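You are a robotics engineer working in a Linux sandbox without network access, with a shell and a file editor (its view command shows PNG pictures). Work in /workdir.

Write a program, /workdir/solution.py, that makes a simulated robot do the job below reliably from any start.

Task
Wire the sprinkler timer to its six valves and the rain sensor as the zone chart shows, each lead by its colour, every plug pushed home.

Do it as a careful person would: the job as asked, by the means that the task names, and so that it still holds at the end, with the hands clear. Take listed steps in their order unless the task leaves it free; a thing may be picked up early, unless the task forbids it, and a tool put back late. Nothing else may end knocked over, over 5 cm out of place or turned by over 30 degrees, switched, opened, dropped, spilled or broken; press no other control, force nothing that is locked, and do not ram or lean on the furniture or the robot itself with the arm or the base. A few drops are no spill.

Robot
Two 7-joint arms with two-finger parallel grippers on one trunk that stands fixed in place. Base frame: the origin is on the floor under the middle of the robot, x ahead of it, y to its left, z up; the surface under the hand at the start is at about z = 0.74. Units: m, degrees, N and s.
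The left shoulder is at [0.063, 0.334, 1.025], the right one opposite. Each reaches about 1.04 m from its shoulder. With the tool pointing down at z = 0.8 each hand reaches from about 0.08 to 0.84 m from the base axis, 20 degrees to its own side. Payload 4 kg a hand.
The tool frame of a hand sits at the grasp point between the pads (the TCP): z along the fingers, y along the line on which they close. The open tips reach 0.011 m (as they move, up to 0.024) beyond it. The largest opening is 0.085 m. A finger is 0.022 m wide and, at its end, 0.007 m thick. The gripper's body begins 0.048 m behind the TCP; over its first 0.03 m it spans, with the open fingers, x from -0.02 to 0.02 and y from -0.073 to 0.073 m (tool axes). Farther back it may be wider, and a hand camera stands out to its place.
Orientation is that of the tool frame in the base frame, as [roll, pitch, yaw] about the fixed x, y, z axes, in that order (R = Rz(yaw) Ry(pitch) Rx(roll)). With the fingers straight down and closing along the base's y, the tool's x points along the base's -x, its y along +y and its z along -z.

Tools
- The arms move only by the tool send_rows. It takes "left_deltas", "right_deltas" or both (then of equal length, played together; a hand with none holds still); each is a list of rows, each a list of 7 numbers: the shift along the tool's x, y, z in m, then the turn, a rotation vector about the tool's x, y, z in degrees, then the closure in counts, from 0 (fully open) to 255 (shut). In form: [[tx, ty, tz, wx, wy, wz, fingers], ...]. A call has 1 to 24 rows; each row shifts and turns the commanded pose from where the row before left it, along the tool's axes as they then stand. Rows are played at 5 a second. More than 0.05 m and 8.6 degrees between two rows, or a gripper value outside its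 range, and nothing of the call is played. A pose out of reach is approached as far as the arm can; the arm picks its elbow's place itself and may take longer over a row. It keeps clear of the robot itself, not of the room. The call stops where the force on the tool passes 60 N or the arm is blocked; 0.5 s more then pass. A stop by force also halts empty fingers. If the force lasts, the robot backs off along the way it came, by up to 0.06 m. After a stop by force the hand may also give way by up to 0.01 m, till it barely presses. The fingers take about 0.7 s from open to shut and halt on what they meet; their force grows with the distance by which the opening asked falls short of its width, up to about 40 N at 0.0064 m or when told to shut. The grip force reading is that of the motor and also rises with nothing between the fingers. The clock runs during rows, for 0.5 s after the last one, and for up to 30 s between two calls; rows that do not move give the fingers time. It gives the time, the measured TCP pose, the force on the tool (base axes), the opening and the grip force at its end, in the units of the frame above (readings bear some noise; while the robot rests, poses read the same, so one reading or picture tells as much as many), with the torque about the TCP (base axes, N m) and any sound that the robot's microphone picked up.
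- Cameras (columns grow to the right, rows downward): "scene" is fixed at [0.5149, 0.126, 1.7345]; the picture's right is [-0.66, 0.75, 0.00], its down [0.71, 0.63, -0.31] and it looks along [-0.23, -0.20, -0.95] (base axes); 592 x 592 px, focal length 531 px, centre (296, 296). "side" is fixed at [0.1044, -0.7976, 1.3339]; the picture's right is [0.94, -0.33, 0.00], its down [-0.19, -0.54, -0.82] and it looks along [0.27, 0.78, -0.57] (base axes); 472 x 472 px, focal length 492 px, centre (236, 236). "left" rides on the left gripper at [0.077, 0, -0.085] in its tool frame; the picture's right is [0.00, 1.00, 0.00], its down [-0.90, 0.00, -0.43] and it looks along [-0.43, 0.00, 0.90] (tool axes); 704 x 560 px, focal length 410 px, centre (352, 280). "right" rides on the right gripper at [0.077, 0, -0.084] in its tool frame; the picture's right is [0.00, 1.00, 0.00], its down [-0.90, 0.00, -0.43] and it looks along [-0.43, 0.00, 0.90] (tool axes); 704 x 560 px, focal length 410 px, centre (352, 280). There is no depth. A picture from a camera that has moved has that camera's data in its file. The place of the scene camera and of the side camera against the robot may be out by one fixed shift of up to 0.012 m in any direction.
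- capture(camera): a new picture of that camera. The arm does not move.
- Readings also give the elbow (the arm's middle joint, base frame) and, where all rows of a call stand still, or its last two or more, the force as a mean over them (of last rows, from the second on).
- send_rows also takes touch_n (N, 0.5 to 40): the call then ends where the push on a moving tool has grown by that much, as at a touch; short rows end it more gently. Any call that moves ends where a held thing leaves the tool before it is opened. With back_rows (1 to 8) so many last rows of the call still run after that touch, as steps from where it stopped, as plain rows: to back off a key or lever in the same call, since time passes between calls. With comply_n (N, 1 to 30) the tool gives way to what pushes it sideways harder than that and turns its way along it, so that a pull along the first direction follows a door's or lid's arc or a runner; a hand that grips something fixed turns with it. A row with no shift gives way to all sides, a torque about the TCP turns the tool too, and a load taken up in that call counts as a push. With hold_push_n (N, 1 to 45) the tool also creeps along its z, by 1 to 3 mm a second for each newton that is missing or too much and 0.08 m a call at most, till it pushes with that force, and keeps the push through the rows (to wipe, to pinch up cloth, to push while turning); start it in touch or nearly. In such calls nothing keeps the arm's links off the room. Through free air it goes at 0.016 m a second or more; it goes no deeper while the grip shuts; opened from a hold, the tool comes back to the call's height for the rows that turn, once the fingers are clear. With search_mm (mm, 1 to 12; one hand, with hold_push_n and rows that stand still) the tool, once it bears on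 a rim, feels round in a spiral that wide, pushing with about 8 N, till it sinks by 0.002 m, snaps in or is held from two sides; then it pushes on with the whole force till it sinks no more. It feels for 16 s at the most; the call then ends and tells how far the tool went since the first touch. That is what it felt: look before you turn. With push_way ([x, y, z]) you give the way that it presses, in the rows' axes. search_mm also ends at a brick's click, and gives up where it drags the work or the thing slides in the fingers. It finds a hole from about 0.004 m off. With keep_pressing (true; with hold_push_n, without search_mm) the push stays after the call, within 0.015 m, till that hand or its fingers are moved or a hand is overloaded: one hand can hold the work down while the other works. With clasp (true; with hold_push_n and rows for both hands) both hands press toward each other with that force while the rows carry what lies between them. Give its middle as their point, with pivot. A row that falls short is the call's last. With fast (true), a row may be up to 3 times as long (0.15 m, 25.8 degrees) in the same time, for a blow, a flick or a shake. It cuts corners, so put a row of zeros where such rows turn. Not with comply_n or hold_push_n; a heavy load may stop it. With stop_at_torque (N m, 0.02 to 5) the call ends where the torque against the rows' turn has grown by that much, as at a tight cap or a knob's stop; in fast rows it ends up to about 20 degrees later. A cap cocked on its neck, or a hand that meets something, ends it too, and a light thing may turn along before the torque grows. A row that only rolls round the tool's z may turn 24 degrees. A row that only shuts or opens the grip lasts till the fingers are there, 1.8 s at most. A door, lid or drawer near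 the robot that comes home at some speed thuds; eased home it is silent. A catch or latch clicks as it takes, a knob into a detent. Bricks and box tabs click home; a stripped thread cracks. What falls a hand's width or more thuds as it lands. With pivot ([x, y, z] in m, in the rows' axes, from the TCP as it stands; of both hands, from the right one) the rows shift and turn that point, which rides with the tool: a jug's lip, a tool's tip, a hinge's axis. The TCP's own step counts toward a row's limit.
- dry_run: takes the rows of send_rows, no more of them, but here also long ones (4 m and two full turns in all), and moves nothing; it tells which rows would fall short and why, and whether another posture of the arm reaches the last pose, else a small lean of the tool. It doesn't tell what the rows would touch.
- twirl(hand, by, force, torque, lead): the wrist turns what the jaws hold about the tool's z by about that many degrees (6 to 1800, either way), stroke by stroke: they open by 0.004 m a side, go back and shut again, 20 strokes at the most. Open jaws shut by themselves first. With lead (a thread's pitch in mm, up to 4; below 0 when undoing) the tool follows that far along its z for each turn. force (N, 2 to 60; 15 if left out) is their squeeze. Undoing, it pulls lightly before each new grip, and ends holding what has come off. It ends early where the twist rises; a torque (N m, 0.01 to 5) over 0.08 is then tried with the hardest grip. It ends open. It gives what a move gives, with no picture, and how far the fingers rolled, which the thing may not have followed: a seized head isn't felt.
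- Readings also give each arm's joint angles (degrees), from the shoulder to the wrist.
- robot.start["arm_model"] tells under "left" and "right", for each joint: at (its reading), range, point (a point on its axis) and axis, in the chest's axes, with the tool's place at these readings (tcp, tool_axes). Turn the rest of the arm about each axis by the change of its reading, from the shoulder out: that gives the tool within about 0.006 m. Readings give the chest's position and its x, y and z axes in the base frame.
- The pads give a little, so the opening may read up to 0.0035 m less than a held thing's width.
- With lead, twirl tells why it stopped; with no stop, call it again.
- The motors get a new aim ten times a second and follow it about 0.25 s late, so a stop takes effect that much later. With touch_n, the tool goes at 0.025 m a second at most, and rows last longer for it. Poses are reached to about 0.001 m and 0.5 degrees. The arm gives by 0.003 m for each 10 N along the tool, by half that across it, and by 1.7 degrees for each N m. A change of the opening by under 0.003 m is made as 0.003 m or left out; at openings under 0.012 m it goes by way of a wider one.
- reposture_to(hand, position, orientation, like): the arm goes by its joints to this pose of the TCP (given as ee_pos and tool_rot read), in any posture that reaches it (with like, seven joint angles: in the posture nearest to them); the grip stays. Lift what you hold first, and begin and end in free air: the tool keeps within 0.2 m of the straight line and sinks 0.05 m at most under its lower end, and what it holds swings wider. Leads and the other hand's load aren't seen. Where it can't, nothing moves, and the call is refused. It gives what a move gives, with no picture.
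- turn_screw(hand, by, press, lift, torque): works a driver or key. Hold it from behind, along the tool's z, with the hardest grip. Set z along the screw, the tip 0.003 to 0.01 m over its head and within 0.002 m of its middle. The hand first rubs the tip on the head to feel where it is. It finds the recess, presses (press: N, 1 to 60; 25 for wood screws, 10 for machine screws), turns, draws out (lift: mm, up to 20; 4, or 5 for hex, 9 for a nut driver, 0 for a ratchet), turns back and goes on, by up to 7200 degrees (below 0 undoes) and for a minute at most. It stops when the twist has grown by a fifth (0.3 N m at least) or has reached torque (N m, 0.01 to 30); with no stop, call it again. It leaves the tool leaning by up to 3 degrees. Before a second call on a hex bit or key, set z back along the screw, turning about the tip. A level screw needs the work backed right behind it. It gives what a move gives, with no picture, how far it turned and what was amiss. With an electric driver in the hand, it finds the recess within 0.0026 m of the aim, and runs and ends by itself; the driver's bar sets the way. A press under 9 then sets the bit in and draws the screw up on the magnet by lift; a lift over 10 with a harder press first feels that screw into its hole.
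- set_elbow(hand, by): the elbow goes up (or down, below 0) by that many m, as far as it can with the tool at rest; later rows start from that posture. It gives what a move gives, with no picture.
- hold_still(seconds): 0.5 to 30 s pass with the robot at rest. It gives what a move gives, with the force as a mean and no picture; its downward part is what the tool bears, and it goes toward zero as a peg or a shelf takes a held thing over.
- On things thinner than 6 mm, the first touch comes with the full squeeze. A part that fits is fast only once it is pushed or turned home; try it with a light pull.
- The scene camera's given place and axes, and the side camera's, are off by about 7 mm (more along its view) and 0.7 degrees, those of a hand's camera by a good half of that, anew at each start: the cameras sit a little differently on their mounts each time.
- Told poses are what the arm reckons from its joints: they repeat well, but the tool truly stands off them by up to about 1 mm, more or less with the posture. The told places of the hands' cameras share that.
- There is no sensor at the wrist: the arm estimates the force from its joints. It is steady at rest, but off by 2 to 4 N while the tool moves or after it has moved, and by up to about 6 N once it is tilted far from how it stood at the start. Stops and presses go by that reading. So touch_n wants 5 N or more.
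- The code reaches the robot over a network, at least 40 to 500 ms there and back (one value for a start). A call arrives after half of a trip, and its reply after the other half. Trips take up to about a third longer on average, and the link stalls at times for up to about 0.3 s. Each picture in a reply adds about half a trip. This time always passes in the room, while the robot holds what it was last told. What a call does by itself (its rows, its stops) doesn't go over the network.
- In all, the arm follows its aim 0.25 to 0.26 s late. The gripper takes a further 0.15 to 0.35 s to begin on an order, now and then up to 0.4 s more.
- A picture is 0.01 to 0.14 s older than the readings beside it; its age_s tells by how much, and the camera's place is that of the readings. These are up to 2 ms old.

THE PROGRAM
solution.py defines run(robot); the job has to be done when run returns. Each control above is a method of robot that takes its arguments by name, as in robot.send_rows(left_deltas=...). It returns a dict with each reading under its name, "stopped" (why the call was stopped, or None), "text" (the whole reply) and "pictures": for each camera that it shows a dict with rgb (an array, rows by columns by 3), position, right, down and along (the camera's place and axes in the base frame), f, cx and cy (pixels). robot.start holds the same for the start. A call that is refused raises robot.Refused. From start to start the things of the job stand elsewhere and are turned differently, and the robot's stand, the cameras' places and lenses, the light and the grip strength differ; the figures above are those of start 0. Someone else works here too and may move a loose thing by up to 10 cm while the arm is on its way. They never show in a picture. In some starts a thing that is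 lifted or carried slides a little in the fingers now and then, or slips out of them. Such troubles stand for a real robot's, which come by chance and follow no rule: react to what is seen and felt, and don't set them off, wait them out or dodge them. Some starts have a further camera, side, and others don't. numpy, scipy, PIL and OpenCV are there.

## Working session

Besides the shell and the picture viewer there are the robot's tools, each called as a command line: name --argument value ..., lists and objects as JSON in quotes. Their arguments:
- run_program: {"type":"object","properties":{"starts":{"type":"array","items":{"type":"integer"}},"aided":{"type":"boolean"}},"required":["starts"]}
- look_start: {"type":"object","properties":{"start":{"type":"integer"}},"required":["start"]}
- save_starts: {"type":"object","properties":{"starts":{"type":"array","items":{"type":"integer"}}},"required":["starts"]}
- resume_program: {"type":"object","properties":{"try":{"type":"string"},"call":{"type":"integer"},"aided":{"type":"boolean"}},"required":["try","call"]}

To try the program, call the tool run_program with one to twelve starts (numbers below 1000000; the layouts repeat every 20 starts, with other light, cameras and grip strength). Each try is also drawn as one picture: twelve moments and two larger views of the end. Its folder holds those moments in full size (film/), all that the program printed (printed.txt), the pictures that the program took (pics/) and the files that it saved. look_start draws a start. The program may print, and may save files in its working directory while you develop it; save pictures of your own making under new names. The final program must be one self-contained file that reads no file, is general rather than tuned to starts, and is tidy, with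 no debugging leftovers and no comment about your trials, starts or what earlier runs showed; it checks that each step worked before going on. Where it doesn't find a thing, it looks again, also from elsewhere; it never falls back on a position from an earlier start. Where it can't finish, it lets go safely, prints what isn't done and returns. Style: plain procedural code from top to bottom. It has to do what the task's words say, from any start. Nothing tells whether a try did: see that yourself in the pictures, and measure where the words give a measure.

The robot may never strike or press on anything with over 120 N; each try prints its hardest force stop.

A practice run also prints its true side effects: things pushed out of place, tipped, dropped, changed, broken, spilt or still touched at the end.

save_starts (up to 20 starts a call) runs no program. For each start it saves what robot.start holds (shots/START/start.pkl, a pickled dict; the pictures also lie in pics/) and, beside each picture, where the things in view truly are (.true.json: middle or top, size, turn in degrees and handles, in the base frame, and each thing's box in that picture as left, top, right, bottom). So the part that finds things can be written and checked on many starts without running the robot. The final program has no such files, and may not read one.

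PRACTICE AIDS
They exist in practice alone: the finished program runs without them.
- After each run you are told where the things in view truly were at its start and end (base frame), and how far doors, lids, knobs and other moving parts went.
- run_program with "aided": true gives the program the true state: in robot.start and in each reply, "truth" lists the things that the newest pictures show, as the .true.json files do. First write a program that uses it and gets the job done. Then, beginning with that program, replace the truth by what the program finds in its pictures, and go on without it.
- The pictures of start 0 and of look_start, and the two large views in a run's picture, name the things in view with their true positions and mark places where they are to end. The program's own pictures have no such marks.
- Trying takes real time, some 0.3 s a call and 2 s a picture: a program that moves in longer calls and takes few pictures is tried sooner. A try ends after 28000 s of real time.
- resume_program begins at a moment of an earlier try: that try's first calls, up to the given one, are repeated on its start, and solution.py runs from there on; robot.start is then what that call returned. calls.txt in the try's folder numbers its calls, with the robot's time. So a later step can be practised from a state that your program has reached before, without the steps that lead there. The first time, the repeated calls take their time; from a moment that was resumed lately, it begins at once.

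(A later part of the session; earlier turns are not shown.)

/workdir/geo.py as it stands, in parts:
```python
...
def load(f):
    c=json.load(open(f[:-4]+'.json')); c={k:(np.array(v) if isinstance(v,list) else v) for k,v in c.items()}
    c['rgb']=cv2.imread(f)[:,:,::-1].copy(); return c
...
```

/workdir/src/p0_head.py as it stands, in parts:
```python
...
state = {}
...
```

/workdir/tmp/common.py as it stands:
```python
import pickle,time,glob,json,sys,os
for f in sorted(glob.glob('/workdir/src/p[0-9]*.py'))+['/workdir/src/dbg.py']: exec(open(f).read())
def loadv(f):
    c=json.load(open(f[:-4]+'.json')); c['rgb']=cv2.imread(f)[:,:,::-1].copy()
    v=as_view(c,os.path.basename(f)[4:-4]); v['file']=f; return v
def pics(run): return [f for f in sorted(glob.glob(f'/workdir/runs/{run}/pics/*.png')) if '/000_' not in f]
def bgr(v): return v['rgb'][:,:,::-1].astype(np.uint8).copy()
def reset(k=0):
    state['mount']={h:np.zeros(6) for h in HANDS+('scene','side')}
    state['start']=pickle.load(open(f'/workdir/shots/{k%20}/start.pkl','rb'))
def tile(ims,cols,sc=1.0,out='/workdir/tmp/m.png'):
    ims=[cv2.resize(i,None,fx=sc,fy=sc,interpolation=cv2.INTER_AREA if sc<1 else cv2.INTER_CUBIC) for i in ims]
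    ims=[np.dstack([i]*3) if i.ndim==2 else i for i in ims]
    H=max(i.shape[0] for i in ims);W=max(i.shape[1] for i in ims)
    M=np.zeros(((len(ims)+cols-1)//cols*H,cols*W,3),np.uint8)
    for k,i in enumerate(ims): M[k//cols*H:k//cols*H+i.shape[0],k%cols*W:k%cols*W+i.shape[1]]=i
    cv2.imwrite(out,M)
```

```bash
cd /workdir && cat runs/010_start10/printed.txt | cut -c1-260; ls runs/010_start10/pics runs/010_start10/film
```

```text
HOOK True
  #1 9.2 repo r [0.4199, -0.4198, 1.0502] [180, 0, 0] F [-0.5, 0.6, -1.4] w 0.0851 q [-13, 9, 1, 96, 0, 75, 14] 
  #2 11.2 repo l [0.3284, -0.0398, 1.0955] [-180, 0, 180] F [2.3, -0.5, -0.7] w 0.0851 q [52, 20, -2, 73, 0, 88, 126] 
  #4 capture left
BOARD [ 0.4336 -0.0753  0.74    0.    ]
  #5 14.3 repo l [0.4775, -0.0754, 1.0749] [180, 24, -180] F [1.4, -1.3, -0.2] w 0.0851 q [55, 26, 2, 72, 20, 68, 121] 
  #7 capture left
  #8 20.4 repo l [0.4332, -0.1304, 0.995] [180, 0, -90] F [1.6, -0.4, -2.2] w 0.0851 q [50, 42, -1, 55, 0, 83, 39] 
  #10 capture left
  #11 26.5 repo l [0.4881, -0.0751, 0.9954] [180, 0, 0] F [0.3, -2.2, -0.6] w 0.0851 q [44, 41, 2, 56, -1, 83, -43] 
  #13 capture left
  #14 32.9 repo l [0.434, -0.0204, 0.9954] [-180, 0, 90] F [3.1, -1.1, -0.3] w 0.0851 q [44, 30, 1, 75, 0, 75, -132] 
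  #16 capture left
  #17 41.8 repo l [0.4198, 0.3597, 1.1003] [-180, 0, 0] F [0.5, -0.5, -0.5] w 0.0851 q [-5, 6, 0, 90, 0, 84, 5] 
  #18 49.2 repo r [0.4336, -0.1298, 0.9955] [-180, 0, -90] F [0.2, -1.4, 0.8] w 0.0851 q [30, 18, 3, 94, 0, 68, -118] 
  #20 capture right
  #21 55.5 repo r [0.4884, -0.0753, 0.9949] [180, 0, 0] F [-1.2, -0.1, 0.4] w 0.0851 q [30, 28, -2, 79, 1, 72, -32] 
  #23 capture right
  #24 61.5 repo r [0.4337, -0.0205, 0.9953] [180, 0, 90] F [0.1, -0.5, -0.4] w 0.0851 q [38, 26, -2, 82, 1, 72, 50] 
  #26 capture right
True {'left': array([ 0.44  , -0.0726,  0.7386,  0.4679]), 'right': array([ 0.4399, -0.0741,  0.7387,  0.4679])} {'left': array([-0.0005,  0.0034, -0.0002, -0.0026,  0.007 , -0.001 ]), 'right': array([-0.0043,  0.0005,  0.0049, -0.0023, -0.0006, -0.0045])}
[1, 4, 0, 5, 2, 3, 6]
==== LEAD orange
  #27 66.5 repo l [0.3934, 0.1596, 1.2825] [-180, -30, 0] F [3.3, -0.5, 0.0] w 0.0851 q [40, -6, -3, 76, 20, 87, -40] 
  #28 68.8 repo r [0.4401, -0.2747, 0.9998] [180, 0, 90] F [-0.3, 1.1, -0.3] w 0.0851 q [8, 13, -1, 100, 0, 66, 82] 
  #29 70.2 send r [0.4399, -0.2741, 0.9999] [-180, 0, 90] F [-0.4, 0.8, -0.2] w 0.0272 q [8, 13, -1, 100, 0, 66, 82] 
  #30 capture right
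        T [([0.317, -0.302, 0.755], 90), ([0.353, -0.306, 0.755], 90)]
PLUGS [(np.float64(0.9340143782913809), array([ 0.3189, -0.3041,  0.7542]), array([0.1219, 0.9925, 0.    ])), (np.float64(0.9052193125369715), array([ 0.3539, -0.3091,  0.7542]), array([0.0698, 0.9976, 0.    ]))]
  #31 72.2 send r [0.3543, -0.2951, 0.8628] [-180, 0, 86] F [-0.8, -1.2, 1.4] w 0.0272 q [6, 16, 0, 129, 0, 36, 79] 
  #32 capture right
        T [([0.317, -0.302, 0.755], 90), ([0.353, -0.306, 0.755], 90)]
NEAR 0.9753146238845982 [ 0.3539 -0.3091  0.7542] [0.1219 0.9925 0.    ] [0. 0. 0.]
  #33 73.5 send r [0.3563, -0.295, 0.7902] [180, 0, 83] F [-0.7, -0.4, 0.3] w 0.0272 q [6, 28, 0, 134, 0, 18, 77] 
  #34 75.1 send r [0.3566, -0.295, 0.7799] [180, 0, 83] F [-1.3, -1.0, 1.8] w 0.0269 q [6, 30, 0, 134, 0, 16, 76] ["stopped in row 5 (right hand): the force on the tool changed by as much as was asked; the commanded pose now lies on the row's line, as far "]
TOUCH [0.9801 0.1641 7.2094]
  #35 75.8 send r [0.3564, -0.2947, 0.7832] [180, 0, 83] F [-1.2, -0.4, -0.7] w 0.0272 q [6, 29, 0, 134, 0, 17, 76] 
  #36 77.2 send r [0.3567, -0.2947, 0.7832] [-180, 0, 83] F [-0.8, -0.4, -0.3] w 0.0129 q [6, 29, 0, 133, 0, 18, 76] 
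  #37 80.6 send r [0.3522, -0.3149, 1.1026] [-180, 0, 83] F [-0.9, -0.8, -0.6] w 0.0129 q [2, -3, -1, 99, 0, 84, 81] 
  #38 82.6 send r [0.4002, -0.1998, 1.2095] [-180, 0, 83] F [0.7, -1.8, -0.1] w 0.0129 q [13, 8, -10, 67, 1, 104, 61] 
   REFUSED reposture_to it found no way there; nothing moved {'hand': 'right', 'position': array([ 0.44, -0.08,  1.21]), 'like': array([ -8.91,  20.62,   0.  , 111.56, -84.04,  96.72, -17.52]), 'orientation': array([-90.,  60.,   0.])}
  #39 90.7 repo r [0.4371, -0.0786, 1.2076] [-90, 60, 0] F [0.7, -3.1, 2.3] w 0.0129 q [-28, 23, -25, 111, -80, 87, -18] 
  #40 92.9 send l [0.3882, -0.0608, 1.2906] [-180, -30, 0] F [2.6, -1.2, 0.5] w 0.0451 q [59, 21, -15, 43, 35, 104, -60] 
  #41 93.7 send l [0.3894, -0.0593, 1.292] [-180, -30, 0] F [2.6, -2.1, 0.5] w 0.0451 q [58, 21, -14, 43, 35, 104, -59] 
  #42 94.4 send l [0.3888, -0.0602, 1.2918] [180, -30, 0] F [1.8, -1.6, 1.1] w 0.0451 q [58, 21, -15, 43, 34, 103, -60] 
  #43 capture left
        T [([0.391, -0.01, 0.933], 3), ([0.431, -0.051, 1.218], 30)]
  #44 96.3 send l [0.4182, -0.0596, 1.2393] [-180, -30, 0] F [3.1, -1.4, 1.4] w 0.0451 q [54, 20, -14, 54, 32, 93, -62] 
  #45 98.2 send l [0.4193, -0.0553, 1.2401] [-180, -30, 1] F [1.4, 4.0, 1.2] w 0.0129 q [54, 20, -14, 55, 32, 93, -62] 
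   forceA [2.5, -10.3, 0.3]
  #46 99.5 send r [0.4375, -0.0782, 1.2076] [-90, 60, 0] F [1.6, -3.7, 1.4] w 0.0269 q [-27, 23, -25, 111, -80, 87, -19] 
  #47 101.1 send r [0.4472, -0.1888, 1.1908] [-90, 60, 0] F [0.3, -2.4, 1.9] w 0.0269 q [-37, 28, -19, 105, -70, 99, -18] 
  #48 capture left
        T [([0.408, -0.039, 0.926], 5), ([0.432, -0.06, 1.217], 30)]
  #49 103.4 send r [0.3796, -0.1876, 0.9857] [-82, 90, 8] F [-0.7, -3.2, 2.9] w 0.0851 q [-36, 51, -11, 123, -60, 86, -10] 
  #51 capture right
        T [([0.399, -0.038, 0.926], 4), ([0.432, -0.06, 1.217], 30)]
  #52 106.6 send r [0.3793, -0.1383, 0.9153] [31, 90, 121] F [0.6, -1.9, 2.2] w 0.0851 q [-30, 63, -13, 124, -66, 78, 0] 
  #53 capture right
        T [([0.397, -0.06, 0.925], 1), ([0.432, -0.06, 1.217], 30)]
  #54 capture left
        T [([0.394, -0.053, 0.925], 1), ([0.432, -0.06, 1.217], 30)]
DANGLE 0.7278853126156157 [ 0.398 -0.07   0.926] [ 0.0698  0.     -0.9976] [-0.032 -0.01  -0.294]
  #55 108.5 send r [0.3958, -0.0923, 0.9135] [148, 89, -122] F [-0.2, -3.6, 1.9] w 0.0652 q [-24, 63, -16, 123, -74, 74, 0] ['stops so far: 1, the hardest at 60 N', 'stopped in row 4 (right hand): the force on the tool passed its limit at 60 N (the readings ar
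  #56 110.2 send r [0.3956, -0.0931, 0.9137] [147, 89, -123] F [0.0, -3.1, 1.6] w 0.0 q [-24, 63, -16, 123, -73, 74, 0] ['stops so far: 1, the hardest at 60 N']
  #57 capture right
        T [([0.403, -0.038, 0.926], 5), ([0.432, -0.06, 1.217], 30)]
FAILED
runs/010_start10/film:
00_0s.png
01_14s.png
02_20s.png
03_33s.png
04_49s.png
05_55s.png
06_66s.png
07_72s.png
08_83s.png
09_96s.png
10_103s.png
11_110s.png

runs/010_start10/pics:
000_left.json
000_left.png
000_right.json
000_right.png
000_scene.json
000_scene.png
000_side.json
000_side.png
005_left.json
005_left.png
009_left.json
009_left.png
013_left.json
013_left.png
017_left.json
017_left.png
021_left.json
021_left.png
027_right.json
027_right.png
031_right.json
031_right.png
035_right.json
035_right.png
040_right.json
040_right.png
043_right.json
043_right.png
058_left.json
058_left.png
064_left.json
064_left.png
068_right.json
068_right.png
070_right.json
070_right.png
071_left.json
071_left.png
075_right.json
075_right.png
```

View /workdir/start0/pics/000_side.png

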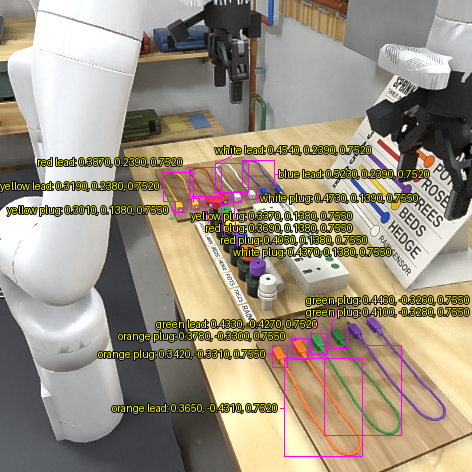

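View /workdir/start0/pics/000_scene.png

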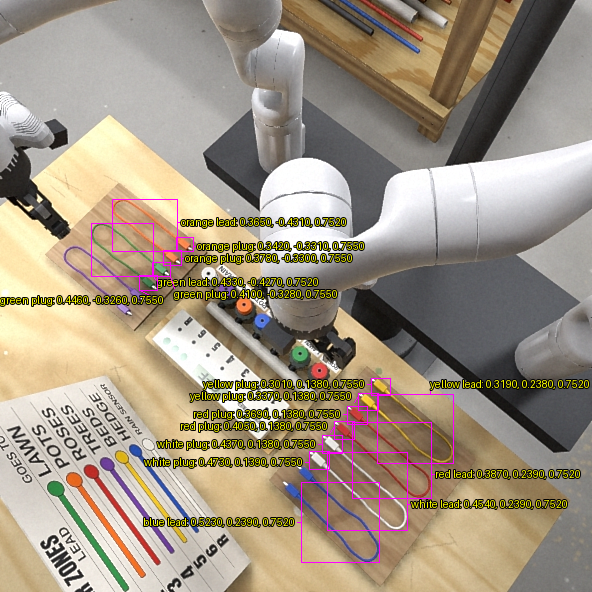

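```bash
cd /workdir && for f in e1 e2 e3 e4 e5 e6; do echo "=== $f"; cat $f.py | head -70; done | cut -c1-220
```

```text
=== e1
def run(robot):
    S['r']=robot.start
    print([m for m in dir(robot) if not m.startswith('_')])
    D=frame([0,0,-1],[-1,0,0])
    r=go(robot,'left',[0.45,-0.09,1.0],D)
    print(r['text']); print(r.keys())
    r=robot.capture(camera='left'); print(r['text']); print(r.keys())
    go(robot,'left',[0.42,-0.02,0.90],D); robot.capture(camera='left')
    go(robot,'left',[0.42,-0.16,0.90],D); robot.capture(camera='left')
    go(robot,'left',[0.50,-0.09,0.88],D); robot.capture(camera='left')
    go(robot,'left',[0.43,0.15,0.88],D)
    go(robot,'left',[0.43,0.15,0.79],D); robot.capture(camera='left')
    go(robot,'left',[0.43,0.15,0.92],D)
    R=frame([0,-1,-1],[0,-1,1])
    go(robot,'left',[0.405,0.15,0.90],R); robot.capture(camera='left')
    go(robot,'left',[0.405,0.14,0.80],R); robot.capture(camera='left'); robot.capture(camera='side'); robot.capture(camera='scene')
    go(robot,'left',[0.405,0.14,0.90],R,g=255); robot.capture(camera='left')
    R=frame([0,1,-0.3],[0,0,1])
    r=go(robot,'right',[0.45,-0.30,0.90],R); robot.capture(camera='right')
=== e2
def run(robot):
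    S['r']=robot.start
    al=35
    p,R=plug_pose([0.405,0.138,0.7555],[0,-1,0],[0,0,1],al)
    go(robot,'left',p+[0,0,0.12],R,g=165)
    go(robot,'left',p+[0,0,0.02],R,wait=2); robot.capture(camera='left')
    go(robot,'left',p,R,step=0.005,wait=2); robot.capture(camera='left')
    grip(robot,'left',255); r=robot.capture(camera='left'); truth(r,'red')
    go(robot,'left',p+[0,0,0.06],R,step=0.02); r=robot.capture(camera='left'); truth(r,'red')
    p2,R2=plug_pose([0.405,0.15,1.2],[0,0,-1],[0,1,0],al)
    go(robot,'left',p2,R2,step=0.03)
    for i in range(3):
        r=robot.capture(camera='side'); truth(r,'red')
    r=robot.capture(camera='left')
    pr,Rr=look([0.40,-0.25,1.05],[0.405,0.15,0.9],[0,0,1])
    go(robot,'right',pr,Rr)
    for i in range(3):
        r=robot.capture(camera='right'); truth(r,'red')
=== e3
def run(robot):
    S['r']=S['start']=robot.start
    Z=np.array([0,0,1.])
    c=np.array([0.405,0.138,0.7555])
    p,R=poseA(c,[0,-1,0],Z)
    H=np.array([0.44,0.12,1.10]); a=unit([0,1,-1]); n=unit([0,1,1])
    pb,Rb=poseB(H,a,n)
    swing(robot,'left',p+0.1*Z,R)
    swing(robot,'right',pb-[0,0.25,0.05],Rb)
    go(robot,'left',p+0.02*Z,R,g=175,wait=1)
    go(robot,'left',p,R,step=0.007,wait=1)
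    grip(robot,'left',255)
    go(robot,'left',p+[0.02,0.02,0.31],R,step=0.02); r=robot.capture(camera='scene'); truth(r,'red plug')
    swing(robot,'left',*poseA(H,a,n)); r=robot.capture(camera='left'); truth(r,'red plug')
    go(robot,'right',pb-0.03*a+0.015*n,Rb,g=140,wait=1); robot.capture(camera='right')
    go(robot,'right',pb,Rb,step=0.01,wait=1); robot.capture(camera='right'); robot.capture(camera='left'); robot.capture(camera='side')
    grip(robot,'right',255); show(S['r'],'left')
    grip(robot,'left',175); r=robot.capture(camera='right'); truth(r,'red plug')
    go(robot,'left',poseA(H,a,n)[0]+0.05*n+0.03*a,step=0.02); r=robot.capture(camera='right'); truth(r,'red plug')
    robot.capture(camera='left')
=== e4
def run(robot):
    S['r']=S['start']=robot.start
    S['start']=dict(robot.start,arm_model=AM)
    S['gleft']=175;S['gright']=255
    Z=np.array([0,0,1.])
    a=unit([0,1,-1]); n=unit([0,1,1])
    go(robot,'left',[0.44,0.42,1.10])
    go(robot,'right',*poseB([0.39,0.25,1.12],a,n),step=0.015,wait=3); r=robot.capture(camera='scene'); truth(r,'red plug')
    go(robot,'right',*poseB([0.39,0.25,1.06],a,n),step=0.01); truth(S['r'],'red plug')
    go(robot,'right',*poseB([0.39,0.12,0.96],a,n),step=0.015); r=robot.capture(camera='right'); truth(r,'red plug')
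    go(robot,'right',*poseB([0.39,0.00,0.90],a,n),step=0.015); r=robot.capture(camera='right'); truth(r,'red plug')
    r=robot.capture(camera='side')
    c=np.array(min(tplug(r,'red'),key=lambda t:t['centre'][2])['centre'])
    p,R=poseA(c,[0,1,0],Z)
    swing(robot,'left',p+0.08*Z,R); r=robot.capture(camera='left'); truth(r,'red')
=== e5
def run(robot):
    S['r']=S['start']=robot.start
    S['start']=dict(robot.start,arm_model=AM)
    S['gleft']=175;S['gright']=255
    Z=np.array([0,0,1.])
    go(robot,'left',[0.42,0.3,1.0])
    s=np.array([0.4727,-0.0553,0.7857])
    X=[1,0,0]
    go(robot,'right',*poseB(s+0.10*Z,-Z,X),step=0.02)
    for off in ([0.006,0,0],[0,0.003,0],[0,0.0015,0],[0,0,0]):
        print('OFFSET',off)
        go(robot,'right',*poseB(s+off+0.030*Z,-Z,X),step=0.015,wait=1); r=robot.capture(camera='right'); truth(r,'red plug')
        r=go(robot,'right',*poseB(s+off+0.008*Z,-Z,X),step=0.002,touch_n=6); truth(r,'red plug')
        for k in range(4):
            r=robot.send_rows(right_deltas=[[0,0,0.002,0,0,0,255]]); S['r']=r; show(r,'right')
        r=robot.capture(camera='right'); truth(r,'red plug')
        for k in range(5):
            r=robot.send_rows(right_deltas=[[0,0,-0.004,0,0,0,255]]); S['r']=r; show(r,'right')
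=== e6
def run(robot):
    S['r']=S['start']=robot.start
    S['start']=dict(robot.start,arm_model=AM)
    S['gleft']=175;S['gright']=255
    Z=np.array([0,0,1.])
    X=[1,0,0]
    still=[[0,0,0,0,0,0,255]]
    for s,off,push in ((np.array([0.4720,-0.0558,0.790]),[0.002,0.002,0],20),(np.array([0.4720,-0.0558,0.790]),[-0.003,-0.002,0],35),(np.array([0.3645,0.042,0.817]),[0,0,0],30)):
        print('OFFSET',off)
        if s[2]>0.8:
            go(robot,'right',*poseB([0.47,-0.055,0.90],-Z,X),step=0.02)
            go(robot,'right',*poseB(s+0.08*Z,-Z,X),step=0.02)
        go(robot,'right',*poseB(s+off+0.025*Z,-Z,X),step=0.015,wait=1)
        r=robot.send_rows(right_deltas=still*3,hold_push_n=push,search_mm=5); S['r']=r; show(r,'right')
        r=robot.capture(camera='right'); truth(r,'red plug')
        r=robot.send_rows(right_deltas=still*5,hold_push_n=40); S['r']=r; show(r,'right')
        r=robot.capture(camera='right'); truth(r,'red plug')
        if s[2]>0.8: break
        for k in range(7):
            r=robot.send_rows(right_deltas=[[0,0,-0.005,0,0,0,255]]); S['r']=r; show(r,'right')
    grip(robot,'right',175)
    r=robot.capture(camera='right'); truth(r,'red plug')
    go(robot,'right',pose(S['r'],'right')[0]+0.12*Z,step=0.02)
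    r=robot.capture(camera='right'); truth(r,'red plug')
    r=robot.capture(camera='side')
```

```bash
cd /workdir && cat geo.py | head -80; echo; cat k2.py | head -60; python - <<'E'
import json
t=json.load(open('shots/0/pics/000_scene.true.json')) if __import__('os').path.exists('shots/0/pics/000_scene.true.json') else None
print(t)
E
ls shots/0 shots/0/pics
```

```text
import json, numpy as np, cv2
def load(f):
    c=json.load(open(f[:-4]+'.json')); c={k:(np.array(v) if isinstance(v,list) else v) for k,v in c.items()}
    c['rgb']=cv2.imread(f)[:,:,::-1].copy(); return c
def ray(c,u,v):
    d=c['along']+c['right']*(u-c['cx'])/c['f']+c['down']*(v-c['cy'])/c['f']; return d/np.linalg.norm(d)
def proj(c,P):
    d=np.asarray(P)-c['position']; z=d@c['along']
    return np.stack([c['cx']+c['f']*(d@c['right'])/z,c['cy']+c['f']*(d@c['down'])/z],-1)
def tri(obs):
    A=np.zeros((3,3));b=np.zeros(3)
    for c,u,v in obs:
        d=ray(c,u,v);M=np.eye(3)-np.outer(d,d);A+=M;b+=M@c['position']
    P=np.linalg.solve(A,b); return P,[np.round(proj(c,P)-[u,v],1) for c,u,v in obs]
def onz(c,u,v,z):
    d=ray(c,u,v); return c['position']+d*(z-c['position'][2])/d[2]

from kin import *
st=pickle.load(open('shots/0/start.pkl','rb'))
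M={h:model(st,h) for h in('left','right')}
seq=[[39.8, 30.8, 12.3, 113.2, -9.8, 37.0, 68.5],[47.2, 29.1, 40.4, 109.4, -24.1, 50.5, 5.7],[63.0, 33.8, 67.9, 112.2, -37.0, 59.3, -68.4],[13.7, 39.7, 44.5, 118.5, -65.3, 81.4, -18.6]]
seq2=[[40.0, 19.4, -6.8, 81.6, 2.3, 79.1, 133.1],[43.7, 38.8, -7.0, 59.7, 4.5, 81.8, 130.2],[39.8, 34.0, -6.8, 87.7, 4.4, 58.3, 132.2],[51.2, 48.0, -5.5, 60.5, 4.4, 71.9, 123.6],[40.6, 49.0, -6.5, 62.3, 5.3, 69.1, 133.2],[19.8, 26.2, -8.0, 107.3, 4.7, 46.7, 149.9]]
for sq in (seq,seq2):
  for a,b in zip(sq,sq[1:]):
    p,R,_,_=fk(M['left'],np.radians(b))
    q,e,w=track(M['left'],np.radians(a),p,R,30)
    print(np.degrees(q).round(1),b)
for h in M:
    p,R,P,A=fk(M[h],np.zeros(7)); print(h,p,R,P,A)
{'time_s': 0.0, 'things': [{'name': 'orange lead', 'centre': [0.365, -0.431, 0.752], 'corners': [[0.382, -0.503, 0.751], [0.379, -0.349, 0.755], [0.343, -0.351, 0.755], [0.356, -0.502, 0.751]], 'top_z': 0.756, 'box': [112, 199, 177, 251]}, {'name': 'orange plug', 'centre': [0.342, -0.331, 0.755], 'size': [0.013, 0.013, 0.044], 'yaw': -159.0, 'tilt': 90, 'foot_top_z': [0.749, 0.762], 'box': [176, 237, 193, 251]}, {'name': 'orange plug', 'centre': [0.378, -0.33, 0.755], 'size': [0.013, 0.013, 0.044], 'yaw': -51.0, 'tilt': 90, 'foot_top_z': [0.749, 0.762], 'box': [163, 250, 181, 265]}, {'name': 'yellow lead', 'centre': [0.319, 0.238, 0.752], 'corners': [[0.337, 0.158, 0.755], [0.33, 0.303, 0.751], [0.304, 0.305, 0.751], [0.301, 0.158, 0.755]], 'top_z': 0.756, 'box': [377, 394, 453, 463]}, {'name': 'yellow plug', 'centre': [0.301, 0.138, 0.755], 'size': [0.013, 0.013, 0.044], 'yaw': -106.0, 'tilt': 90, 'foot_top_z': [0.749, 0.762], 'box': [371, 378, 390, 395]}, {'name': 'yellow plug', 'centre': [0.337, 0.138, 0.755], 'size': [0.013, 0.013, 0.044], 'yaw': -66.0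, 'tilt': 90, 'foot_top_z': [0.749, 0.762], 'box': [358, 393, 378, 410]}, {'name': 'red lead', 'centre': [0.387, 0.239, 0.752], 'corners': [[0.405, 0.158, 0.755], [0.403, 0.307, 0.751], [0.371, 0.306, 0.751], [0.369, 0.158, 0.755]], 'top_z': 0.756, 'box': [352, 422, 431, 498]}, {'name': 'red plug', 'centre': [0.369, 0.138, 0.755], 'size': [0.013, 0.013, 0.044], 'yaw': -49.0, 'tilt': 90, 'foot_top_z': [0.749, 0.762], 'box': [347, 406, 367, 424]}, {'name': 'red plug', 'centre': [0.405, 0.138, 0.755], 'size': [0.013, 0.013, 0.044], 'yaw': -82.0, 'tilt': 90, 'foot_top_z': [0.749, 0.762], 'box': [334, 421, 354, 439]}, {'name': 'white lead', 'centre': [0.454, 0.239, 0.752], 'corners': [[0.473, 0.158, 0.755], [0.467, 0.311, 0.751], [0.442, 0.31, 0.751], [0.437, 0.158, 0.755]], 'top_z': 0.756, 'box': [327, 452, 407, 530]}, {'name': 'white plug', 'centre': [0.437, 0.138, 0.755], 'size': [0.013, 0.013, 0.044], 'yaw': -72.0, 'tilt': 90, 'foot_top_z': [0.749, 0.762], 'box': [322, 435, 342, 453]}, {'name': 'white plug', 'centre': [0.473, 0.139, 0.755], 'size': [0.013, 0.013, 0.044], 'yaw': -30.0, 'tilt': 90, 'foot_top_z': [0.749, 0.762], 'box': [309, 451, 329, 469]}, {'name': 'green lead', 'centre': [0.433, -0.427, 0.752], 'corners': [[0.451, -0.488, 0.751], [0.447, -0.346, 0.755], [0.411, -0.348, 0.755], [0.423, -0.493, 0.751]], 'top_z': 0.756, 'box': [91, 223, 153, 276]}, {'name': 'green plug', 'centre': [0.41, -0.328, 0.755], 'size': [0.013, 0.013, 0.044], 'yaw': -74.0, 'tilt': 90, 'foot_top_z': [0.749, 0.762], 'box': [152, 262, 170, 276]}, {'name': 'green plug', 'centre': [0.446, -0.326, 0.755], 'size': [0.013, 0.013, 0.044], 'yaw': 5.0, 'tilt': 90, 'foot_top_z': [0.749, 0.762], 'box': [139, 275, 157, 290]}, {'name': 'blue lead', 'centre': [0.523, 0.239, 0.752], 'corners': [[0.541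, 0.158, 0.755], [0.538, 0.307, 0.751], [0.513, 0.307, 0.751], [0.505, 0.158, 0.755]], 'top_z': 0.756, 'box': [301, 482, 379, 562]}]}
shots/0:
pics
start.pkl

shots/0/pics:
000_left.json
000_left.png
000_left.true.json
000_right.json
000_right.png
000_right.true.json
000_scene.json
000_scene.png
000_scene.true.json
000_side.json
000_side.png
000_side.true.json
```

```bash
cd /workdir && cat runs/003_start0/printed.txt | cut -c1-240; cat lib0.py | head -120; cat runs/005_start0/printed.txt | cut -c1-200 | tail -30
```

```text
  3.3 left [0.4049, 0.1547, 0.8928] [-179.8, -55.0, -90.0] F [-0.2, -0.2, 0.2] T [0.33, 0.08, 0.13] w 0.0297 0.0 q [-11.8, 35.8, 1.7, 124.4, -65.9, 62.3, 158.5] None
      err [-0.1     1.1406 -0.1897]
  5.2 left [0.4046, 0.1525, 0.793] [179.8, -55.0, -89.9] F [-0.1, -0.4, 1.4] T [0.34, 0.15, 0.15] w 0.0297 0.1 q [-12.4, 52.0, 0.3, 124.1, -74.7, 56.2, 175.3] None
      err [-0.4    -1.0594  0.0103]
  8.0 left [0.4057, 0.1537, 0.7773] [-179.4, -55.3, -90.6] F [-0.7, 0.5, 10.5] T [0.36, -0.07, 0.09] w 0.0297 0.0 q [-20.3, 55.6, -9.9, 123.2, -72.4, 48.0, 175.6] None
      err [0.7    0.1406 4.3103]
  10.3 left [0.4058, 0.154, 0.7751] [-179.9, -55.2, -90.2] F [-0.4, 0.6, 7.4] T [0.4, 0.19, 0.1] w 0.0129 39.9 q [-20.1, 55.8, -9.7, 123.0, -72.3, 47.9, 175.3] None
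   T {'name': 'red lead', 'centre': [0.387, 0.239, 0.752], 'corners': [[0.405, 0.158, 0.755], [0.403, 0.307, 0.751], [0.371, 0.306, 0.751], [0.369, 0.158, 0.755]], 'top_z': 0.756}
   T {'name': 'red plug', 'centre': [0.369, 0.138, 0.755], 'yaw': -105.0, 'tilt': 90, 'foot_top_z': [0.749, 0.762]}
   T {'name': 'red plug', 'centre': [0.405, 0.138, 0.755], 'yaw': -10.0, 'tilt': 90, 'foot_top_z': [0.749, 0.762]}
  12.2 left [0.4042, 0.1529, 0.8313] [-179.9, -54.9, -90.1] F [0.5, -0.3, -1.7] T [-0.16, 0.07, 0.0] w 0.0129 40.0 q [-19.7, 46.3, -9.6, 124.7, -68.1, 51.1, 166.2] None
      err [-0.8    -0.6594 -1.6897]
   T {'name': 'red lead', 'centre': [0.395, 0.235, 0.769], 'corners': [[0.42, 0.299, 0.757], [0.393, 0.303, 0.751], [0.369, 0.158, 0.755], [0.404, 0.157, 0.811]], 'top_z': 0.811}
   T {'name': 'red plug', 'centre': [0.369, 0.138, 0.755], 'yaw': -172.0, 'tilt': 90, 'foot_top_z': [0.749, 0.762]}
   T {'name': 'red plug', 'centre': [0.404, 0.137, 0.811], 'yaw': -50.0, 'tilt': 90, 'foot_top_z': [0.804, 0.818]}
  18.4 left [0.4053, 0.1659, 1.21] [-177.7, 35.2, 93.4] F [0.3, 0.8, -1.1] T [0.04, 0.18, -0.14] w 0.0129 39.9 q [-20.7, 68.5, -154.8, 81.4, 61.1, 117.3, 175.3] None
     >> ['left hand out of reach, approached as far as the arm can: row 23 (row 23: joint 6, 7 at its end (1 is at the shoulder); short by 0.006 m and 3.0 degrees)']
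      err [ 0.3    -1.5897 -5.5594]
   T {'name': 'red lead', 'centre': [0.442, 0.112, 1.105], 'corners': [[0.455, 0.089, 1.101], [0.406, 0.143, 1.214], [0.406, 0.143, 1.214], [0.455, 0.088, 1.116]], 'top_z': 1.233}
   T {'name': 'red plug', 'centre': [0.446, 0.124, 0.928], 'yaw': 22.0, 'tilt': 3, 'foot_top_z': [0.905, 0.95]}
   T {'name': 'red plug', 'centre': [0.405, 0.146, 1.194], 'yaw': 92.0, 'tilt': 7, 'foot_top_z': [1.172, 1.217]}
   T {'name': 'red lead', 'centre': [0.443, 0.108, 1.106], 'corners': [[0.457, 0.084, 1.102], [0.406, 0.143, 1.214], [0.406, 0.143, 1.214], [0.457, 0.084, 1.112]], 'top_z': 1.233}
   T {'name': 'red plug', 'centre': [0.451, 0.113, 0.928], 'yaw': 21.0, 'tilt': 1, 'foot_top_z': [0.906, 0.95]}
   T {'name': 'red plug', 'centre': [0.405, 0.146, 1.194], 'yaw': 92.0, 'tilt': 7, 'foot_top_z': [1.172, 1.217]}
   T {'name': 'red lead', 'centre': [0.435, 0.114, 1.103], 'corners': [[0.449, 0.089, 1.108], [0.406, 0.143, 1.214], [0.406, 0.143, 1.214], [0.449, 0.089, 1.113]], 'top_z': 1.233}
   T {'name': 'red plug', 'centre': [0.431, 0.126, 0.925], 'yaw': 21.0, 'tilt': 5, 'foot_top_z': [0.903, 0.948]}
   T {'name': 'red plug', 'centre': [0.405, 0.146, 1.194], 'yaw': 92.0, 'tilt': 7, 'foot_top_z': [1.172, 1.217]}
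  23.2 right [0.4357, -0.2478, 1.0053] [144.8, -54.3, 152.6] F [0.3, -2.4, 1.4] T [-0.08, 0.02, -0.06] w 0.0851 0.0 q [6.9, 44.9, 45.5, 92.1, -54.7, 117.5, -175.5] None
     >> ['right hand out of reach, approached as far as the arm can: row 10 (row 10: joint 6, 7 at its end (1 is at the shoulder); short by 0.004 m and 2.0 degrees)']
      err [ 34.5586 -89.1144  24.6858]
   T {'name': 'red lead', 'centre': [0.432, 0.115, 1.1], 'corners': [[0.445, 0.092, 1.105], [0.406, 0.144, 1.214], [0.406, 0.144, 1.214], [0.445, 0.092, 1.11]], 'top_z': 1.232}
   T {'name': 'red plug', 'centre': [0.427, 0.127, 0.922], 'yaw': 21.0, 'tilt': 6, 'foot_top_z': [0.899, 0.945]}
   T {'name': 'red plug', 'centre': [0.405, 0.146, 1.194], 'yaw': 92.0, 'tilt': 7, 'foot_top_z': [1.172, 1.217]}
   T {'name': 'red lead', 'centre': [0.438, 0.113, 1.101], 'corners': [[0.45, 0.09, 1.096], [0.406, 0.144, 1.214], [0.406, 0.144, 1.214], [0.449, 0.09, 1.106]], 'top_z': 1.232}
   T {'name': 'red plug', 'centre': [0.444, 0.121, 0.922], 'yaw': 19.0, 'tilt': 1, 'foot_top_z': [0.9, 0.944]}
   T {'name': 'red plug', 'centre': [0.405, 0.146, 1.194], 'yaw': 92.0, 'tilt': 7, 'foot_top_z': [1.172, 1.217]}
   T {'name': 'red lead', 'centre': [0.436, 0.114, 1.101], 'corners': [[0.448, 0.091, 1.101], [0.406, 0.144, 1.214], [0.406, 0.144, 1.214], [0.448, 0.091, 1.111]], 'top_z': 1.232}
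   T {'name': 'red plug', 'centre': [0.437, 0.124, 0.922], 'yaw': 21.0, 'tilt': 4, 'foot_top_z': [0.9, 0.944]}
   T {'name': 'red plug', 'centre': [0.405, 0.146, 1.194], 'yaw': 92.0, 'tilt': 7, 'foot_top_z': [1.172, 1.217]}
import time, pickle
import numpy as np, cv2
from scipy.spatial.transform import Rotation as Rot, Slerp
np.set_printoptions(precision=4,suppress=True)
def rot_of(rpy): return Rot.from_euler('xyz', rpy, degrees=True).as_matrix()
def pose(r, h): return np.array(r[h+'_ee_pos'], float), rot_of(r[h+'_tool_rot'])
def unit(v): v=np.asarray(v,float); return v/np.linalg.norm(v)
def frame(z, x):
    z=unit(z); x=unit(np.asarray(x,float)-np.dot(x,z)*z); return np.column_stack([x,np.cross(z,x),z])
def rows_to(p0,R0,p1,R1,g,step=0.04,ang=8.0):
    rv=Rot.from_matrix(R0.T@R1).as_rotvec()
    n=max(1,int(np.ceil(max(np.linalg.norm(p1-p0)/step,np.degrees(np.linalg.norm(rv))/ang))))
    out=[];R=R0
    for i in range(n):
        out.append([*(R.T@(p1-p0)/n),*np.degrees(rv/n),g]); R=R@Rot.from_rotvec(rv/n).as_matrix()
    return [[float(v) for v in r] for r in out]
S={}
def show(r,h):
    print(' ',r['time_s'],h,r[h+'_ee_pos'],r[h+'_tool_rot'],'F',r[h+'_contact_force'],'T',r[h+'_wrist_torque'],'w',r[h+'_width'],r[h+'_gripper_force'],'q',r[h+'_joint angles'],r['stopped'])
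    ex=[l for l in r['text'].split('\n') if not l.startswith(('left_','right_','chest','time_s')) and 'joints allow' not in l]
    if ex: print('     >>',ex)
def go(robot,h,p,R=None,g=None,step=0.04,ang=8.0,wait=0,**kw):
    p0,R0=pose(S['r'],h)
    if R is None: R=R0
    if p is None: p=p0
    if g is None: g=S.get('g'+h,0)
    S['g'+h]=g
    rows=rows_to(p0,R0,np.array(p,float),R,g,step,ang)+[[0,0,0,0,0,0,g]]*wait
    for i in range(0,len(rows),24):
        S['r']=robot.send_rows(**{h+'_deltas':rows[i:i+24]},**kw)
    show(S['r'],h)
    print('      err',(pose(S['r'],h)[0]-p)*1000)
    return S['r']
def grip(robot,h,g,n=1):
    S['g'+h]=g
    S['r']=robot.send_rows(**{h+'_deltas':[[0,0,0,0,0,0,g]]*n}); show(S['r'],h)
def plug_pose(c,a,u,al):
    al=np.radians(al); a=unit(a); u=unit(u)
    z=np.cos(al)*a-np.sin(al)*u; x=np.sin(al)*a+np.cos(al)*u
    corner=np.array(c)+(0.010-0.022*np.sin(al))*a-0.005*u
    return corner-0.0235*z+0.011*x, frame(z,x)
def look(cam,target,xhint):
    "tool pose whose camera is at cam and looks at target"
    A=frame(np.array(target)-np.array(cam),xhint)
    R=A@Rot.from_euler('y',25.5,degrees=True).as_matrix()
    return np.array(cam)-R@[0.077,0,-0.085],R
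def truth(r,name):
    for t in r.get('truth',[]):
        if name in t['name']: print('   T',{k:v for k,v in t.items() if k not in('box','size')})
def go2(robot,tg,step=0.04,ang=8.0,wait=0,**kw):
    rows={}
    n=1
    for h,(p,R) in tg.items():
        p0,R0=pose(S['r'],h); n=max(n,len(rows_to(p0,R0,np.array(p,float),R,0,step,ang)))
    for h,(p1,R1) in tg.items():
        p0,R0=pose(S['r'],h); rv=Rot.from_matrix(R0.T@R1).as_rotvec(); R=R0; out=[]; g=S.get('g'+h,0)
        for i in range(n):
            out.append([float(v) for v in [*(R.T@(np.array(p1)-p0)/n),*np.degrees(rv/n),g]]); R=R@Rot.from_rotvec(rv/n).as_matrix()
        rows[h]=out+[[0,0,0,0,0,0,g]]*wait
    for i in range(0,n+wait,24):
        S['r']=robot.send_rows(**{h+'_deltas':rows[h][i:i+24] for h in rows},**kw)
    for h in tg: show(S['r'],h); print('      err',(pose(S['r'],h)[0]-tg[h][0])*1000)
def poseA(c,a,n):
    a=unit(a);n=unit(n); return np.array(c)+0.014*a+0.0185*n, frame(-n,a)
def poseB(c,a,n):
    a=unit(a);n=unit(n); return np.array(c)-0.0225*a, frame(a,n)
def tplug(r,name):
    return [t for t in r.get('truth',[]) if t['name']==name+' plug']
  like [ -5.  14.   0. 104. -47.  74. 114.]
  18.9 right [0.4401, -0.1463, 1.0662] [-179.7, -45.1, 89.5] F [-1.5, -1.5, 1.3] T [-0.04, -0.17, -0.12] w 0.0851 0.1 q [-5.5, 14.3, -0.1, 103.8, -47.1, 74.1, 113.7] None
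      err [ 0.1    -0.3901  0.2901]
  21.1 left [0.4053, 0.1246, 0.7934] [-179.9, -0.3, -89.7] F [0.1, 2.2, 0.0] T [-0.2, 0.3, -0.12] w 0.0271 0.2 q [31.0, 34.4, 0.8, 114.4, -1.2, 30.9, 60.4] None
      err [ 0.3  0.6 -0.6]
  22.7 left [0.4047, 0.1237, 0.7744] [-179.9, 0.3, -90.1] F [2.3, 0.8, 0.0] T [0.05, 0.6, 0.07] w 0.0271 0.1 q [31.7, 37.0, 1.1, 114.7, -0.7, 28.4, 59.8] None
      err [-0.3 -0.3  0.4]
  24.3 left [0.4048, 0.1236, 0.7747] [-179.9, 0.3, -90.1] F [2.2, 0.7, 0.1] T [0.04, 0.61, 0.05] w 0.0131 39.5 q [31.7, 37.0, 1.1, 114.7, -0.7, 28.4, 59.9] None
  28.3 left [0.4265, 0.1445, 1.0834] [179.9, -0.2, -90.1] F [0.7, 1.4, -1.8] T [-0.38, 0.22, -0.12] w 0.0131 39.8 q [26.2, 13.6, -0.3, 83.9, -0.2, 82.5, 63.5] None
      err [ 1.5  0.5 -0.6]
   T {'name': 'red plug', 'centre': [0.399, 0.232, 0.77], 'yaw': 122.0, 'tilt': 15, 'foot_top_z': [0.747, 0.793]}
   T {'name': 'red plug', 'centre': [0.426, 0.159, 1.064], 'yaw': 61.0, 'tilt': 90, 'foot_top_z': [1.057, 1.07]}
  like [ -5.  12.   0.  99. -46.  78. -71.]
  36.8 left [0.4397, 0.1434, 1.1035] [179.9, 44.8, 89.6] F [-0.3, 0.8, -1.8] T [-0.14, 0.11, 0.11] w 0.0131 39.7 q [-4.4, 12.1, 0.6, 99.0, -45.8, 78.7, -71.2] None
      err [-0.3    0.419  0.318]
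   T {'name': 'red plug', 'centre': [0.451, 0.052, 0.809], 'yaw': -82.0, 'tilt': 4, 'foot_top_z': [0.787, 0.832]}
   T {'name': 'red plug', 'centre': [0.439, 0.119, 1.101], 'yaw': 89.0, 'tilt': 46, 'foot_top_z': [1.081, 1.12]}
  39.7 right [0.4401, 0.0942, 1.1468] [179.8, -44.8, 89.9] F [-1.7, -0.5, 0.0] T [-0.02, -0.08, -0.06] w 0.0389 0.1 q [21.0, 17.4, -10.3, 84.0, -40.6, 59.9, 74.7] None
      err [ 0.1     0.7165 -0.9297]
  42.1 right [0.4405, 0.1036, 1.1161] [-180.0, -45.1, 90.2] F [-1.4, -1.1, 0.9] T [-0.04, -0.14, -0.11] w 0.0389 0.1 q [21.1, 19.4, -11.4, 87.2, -42.3, 55.6, 78.2] None
      err [ 0.5    -0.4901  0.1901]
  45.5 right [0.4396, 0.1037, 1.1164] [-179.9, -45.1, 90.2] F [-3.6, -1.2, 1.5] T [-0.08, -0.06, -0.09] w 0.0131 39.9 q [21.1, 19.4, -11.4, 87.2, -42.3, 55.7, 78.1] None
  45.5 left [0.4408, 0.1432, 1.1034] [179.9, 44.8, 89.8] F [2.1, 1.2, -1.0] T [-0.05, 0.11, 0.24] w 0.0131 40.0 q [-4.4, 12.1, 0.6, 99.0, -45.8, 78.6, -71.3] None
  46.9 left [0.4395, 0.1426, 1.1036] [179.8, 44.8, 89.8] F [-0.4, 0.4, -0.2] T [0.06, 0.13, 0.06] w 0.0269 0.0 q [-4.3, 12.0, 0.6, 99.1, -45.9, 78.5, -71.3] None
   T {'name': 'red plug', 'centre': [0.442, 0.056, 0.807], 'yaw': -84.0, 'tilt': 3, 'foot_top_z': [0.784, 0.829]}
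   T {'name': 'red plug', 'centre': [0.441, 0.119, 1.1], 'yaw': 90.0, 'tilt': 46, 'foot_top_z': [1.08, 1.12]}
  48.8 left [0.4408, 0.2, 1.1172] [-179.9, 45.1, 90.1] F [0.8, -0.8, -0.4] T [0.19, 0.18, -0.17] w 0.0269 0.0 q [-10.3, 12.7, 3.8, 95.8, -44.3, 86.7, -67.0] None
      err [ 0.8     0.4505 -0.1241]
   T {'name': 'red plug', 'centre': [0.442, 0.056, 0.807], 'yaw': -84.0, 'tilt': 3, 'foot_top_z': [0.784, 0.829]}
   T {'name': 'red plug', 'centre': [0.441, 0.119, 1.1], 'yaw': 90.0, 'tilt': 46, 'foot_top_z': [1.08, 1.12]}
```

```bash
cd /workdir && cat > tmp/t5.py <<'E'
exec(open('/workdir/tmp/common.py').read())
# layouts: plugs from truth
L={}
for k in range(20):
    th={}
    for f in glob.glob(f'/workdir/shots/{k}/pics/*.true.json'):
        for t in json.load(open(f))['things']:
            th.setdefault(t['name'],set()).add(tuple(t['centre']))
    L[k]=th
    row=[]
    for c in ('yellow','red','white','blue','orange','green','purple'):
        p=sorted(th.get(c+' plug',[]))
        row.append(c[0]+':'+(' '.join(f'({a[0]:.2f},{a[1]:.2f})' for a in p[:1]) or '-'))
    st=pickle.load(open(f'/workdir/shots/{k}/start.pkl','rb'))
    print(k,' '.join(row),[n for n in th if 'plug' not in n and 'lead' not in n],'side' in st['pictures'])
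pickle.dump(L,open('/workdir/tmp/layouts.pkl','wb'))
reset(0)
m=state['start']['arm_model']['left']; print(m['range']); print(np.round(m['point'],3))
E
python tmp/t5.py
```

```text
0 y:(0.30,0.14) r:(0.37,0.14) w:(0.44,0.14) b:- o:(0.34,-0.33) g:(0.41,-0.33) p:- [] True
1 y:(0.26,0.15) r:(0.33,0.15) w:(0.40,0.14) b:- o:(0.27,-0.34) g:(0.34,-0.34) p:- [] True
2 y:(0.25,0.09) r:(0.32,0.09) w:(0.39,0.10) b:- o:(0.28,-0.39) g:(0.35,-0.39) p:- [] True
3 y:(0.23,0.10) r:(0.30,0.10) w:(0.37,0.10) b:- o:(0.29,-0.39) g:(0.36,-0.38) p:- [] True
4 y:(0.26,0.25) r:(0.32,0.25) w:(0.39,0.24) b:- o:(0.28,-0.24) g:(0.35,-0.23) p:- [] True
5 y:(0.28,0.09) r:(0.35,0.09) w:(0.42,0.09) b:- o:(0.33,-0.38) g:(0.40,-0.38) p:- [] True
6 y:(0.25,0.20) r:(0.32,0.20) w:(0.39,0.20) b:- o:(0.29,-0.29) g:(0.36,-0.29) p:- [] True
7 y:(0.30,0.20) r:(0.37,0.20) w:(0.44,0.20) b:- o:(0.33,-0.28) g:(0.40,-0.28) p:- [] True
8 y:(0.30,0.25) r:(0.37,0.25) w:(0.43,0.25) b:- o:(0.33,-0.23) g:(0.40,-0.23) p:- [] True
9 y:(0.24,0.10) r:(0.31,0.10) w:(0.38,0.10) b:- o:(0.29,-0.38) g:(0.35,-0.37) p:- [] True
10 y:(0.28,0.15) r:(0.35,0.15) w:(0.42,0.15) b:- o:(0.32,-0.30) g:(0.39,-0.31) p:- [] True
11 y:(0.34,0.20) r:(0.41,0.20) w:(0.48,0.20) b:- o:(0.39,-0.26) g:(0.46,-0.27) p:- [] True
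12 y:(0.29,0.26) r:(0.36,0.26) w:(0.43,0.26) b:- o:(0.34,-0.23) g:(0.41,-0.23) p:- [] True
13 y:(0.24,0.09) r:(0.31,0.09) w:(0.38,0.10) b:- o:(0.28,-0.37) g:(0.35,-0.37) p:- [] True
14 y:(0.30,0.20) r:(0.37,0.20) w:(0.44,0.20) b:- o:(0.34,-0.29) g:(0.41,-0.29) p:- [] True
15 y:(0.25,0.11) r:(0.32,0.11) w:(0.39,0.10) b:- o:(0.28,-0.37) g:(0.34,-0.37) p:- [] True
16 y:(0.30,0.30) r:(0.37,0.30) w:(0.44,0.30) b:- o:(0.33,-0.17) g:(0.40,-0.17) p:- [] True
17 y:(0.25,0.21) r:(0.32,0.20) w:(0.39,0.20) b:- o:(0.28,-0.27) g:(0.35,-0.27) p:- [] True
18 y:(0.24,0.24) r:(0.31,0.24) w:(0.37,0.24) b:- o:(0.28,-0.22) g:(0.34,-0.22) p:- [] True
19 y:(0.24,0.10) r:(0.30,0.10) w:(0.37,0.10) b:- o:(0.26,-0.38) g:(0.33,-0.38) p:- [] True
[[-175.0, 175.0], [-126.0, 126.0], [-175.0, 175.0], [2.0, 145.0], [-175.0, 175.0], [-117.0, 117.0], [-175.0, 175.0]]
[[ 0.06   0.33  -0.128]
 [ 0.064  0.334  0.   ]
 [ 0.121  0.294  0.198]
 [ 0.17   0.245  0.397]
 [ 0.305  0.091  0.358]
 [ 0.376  0.015  0.338]
 [ 0.376  0.015  0.171]]
```

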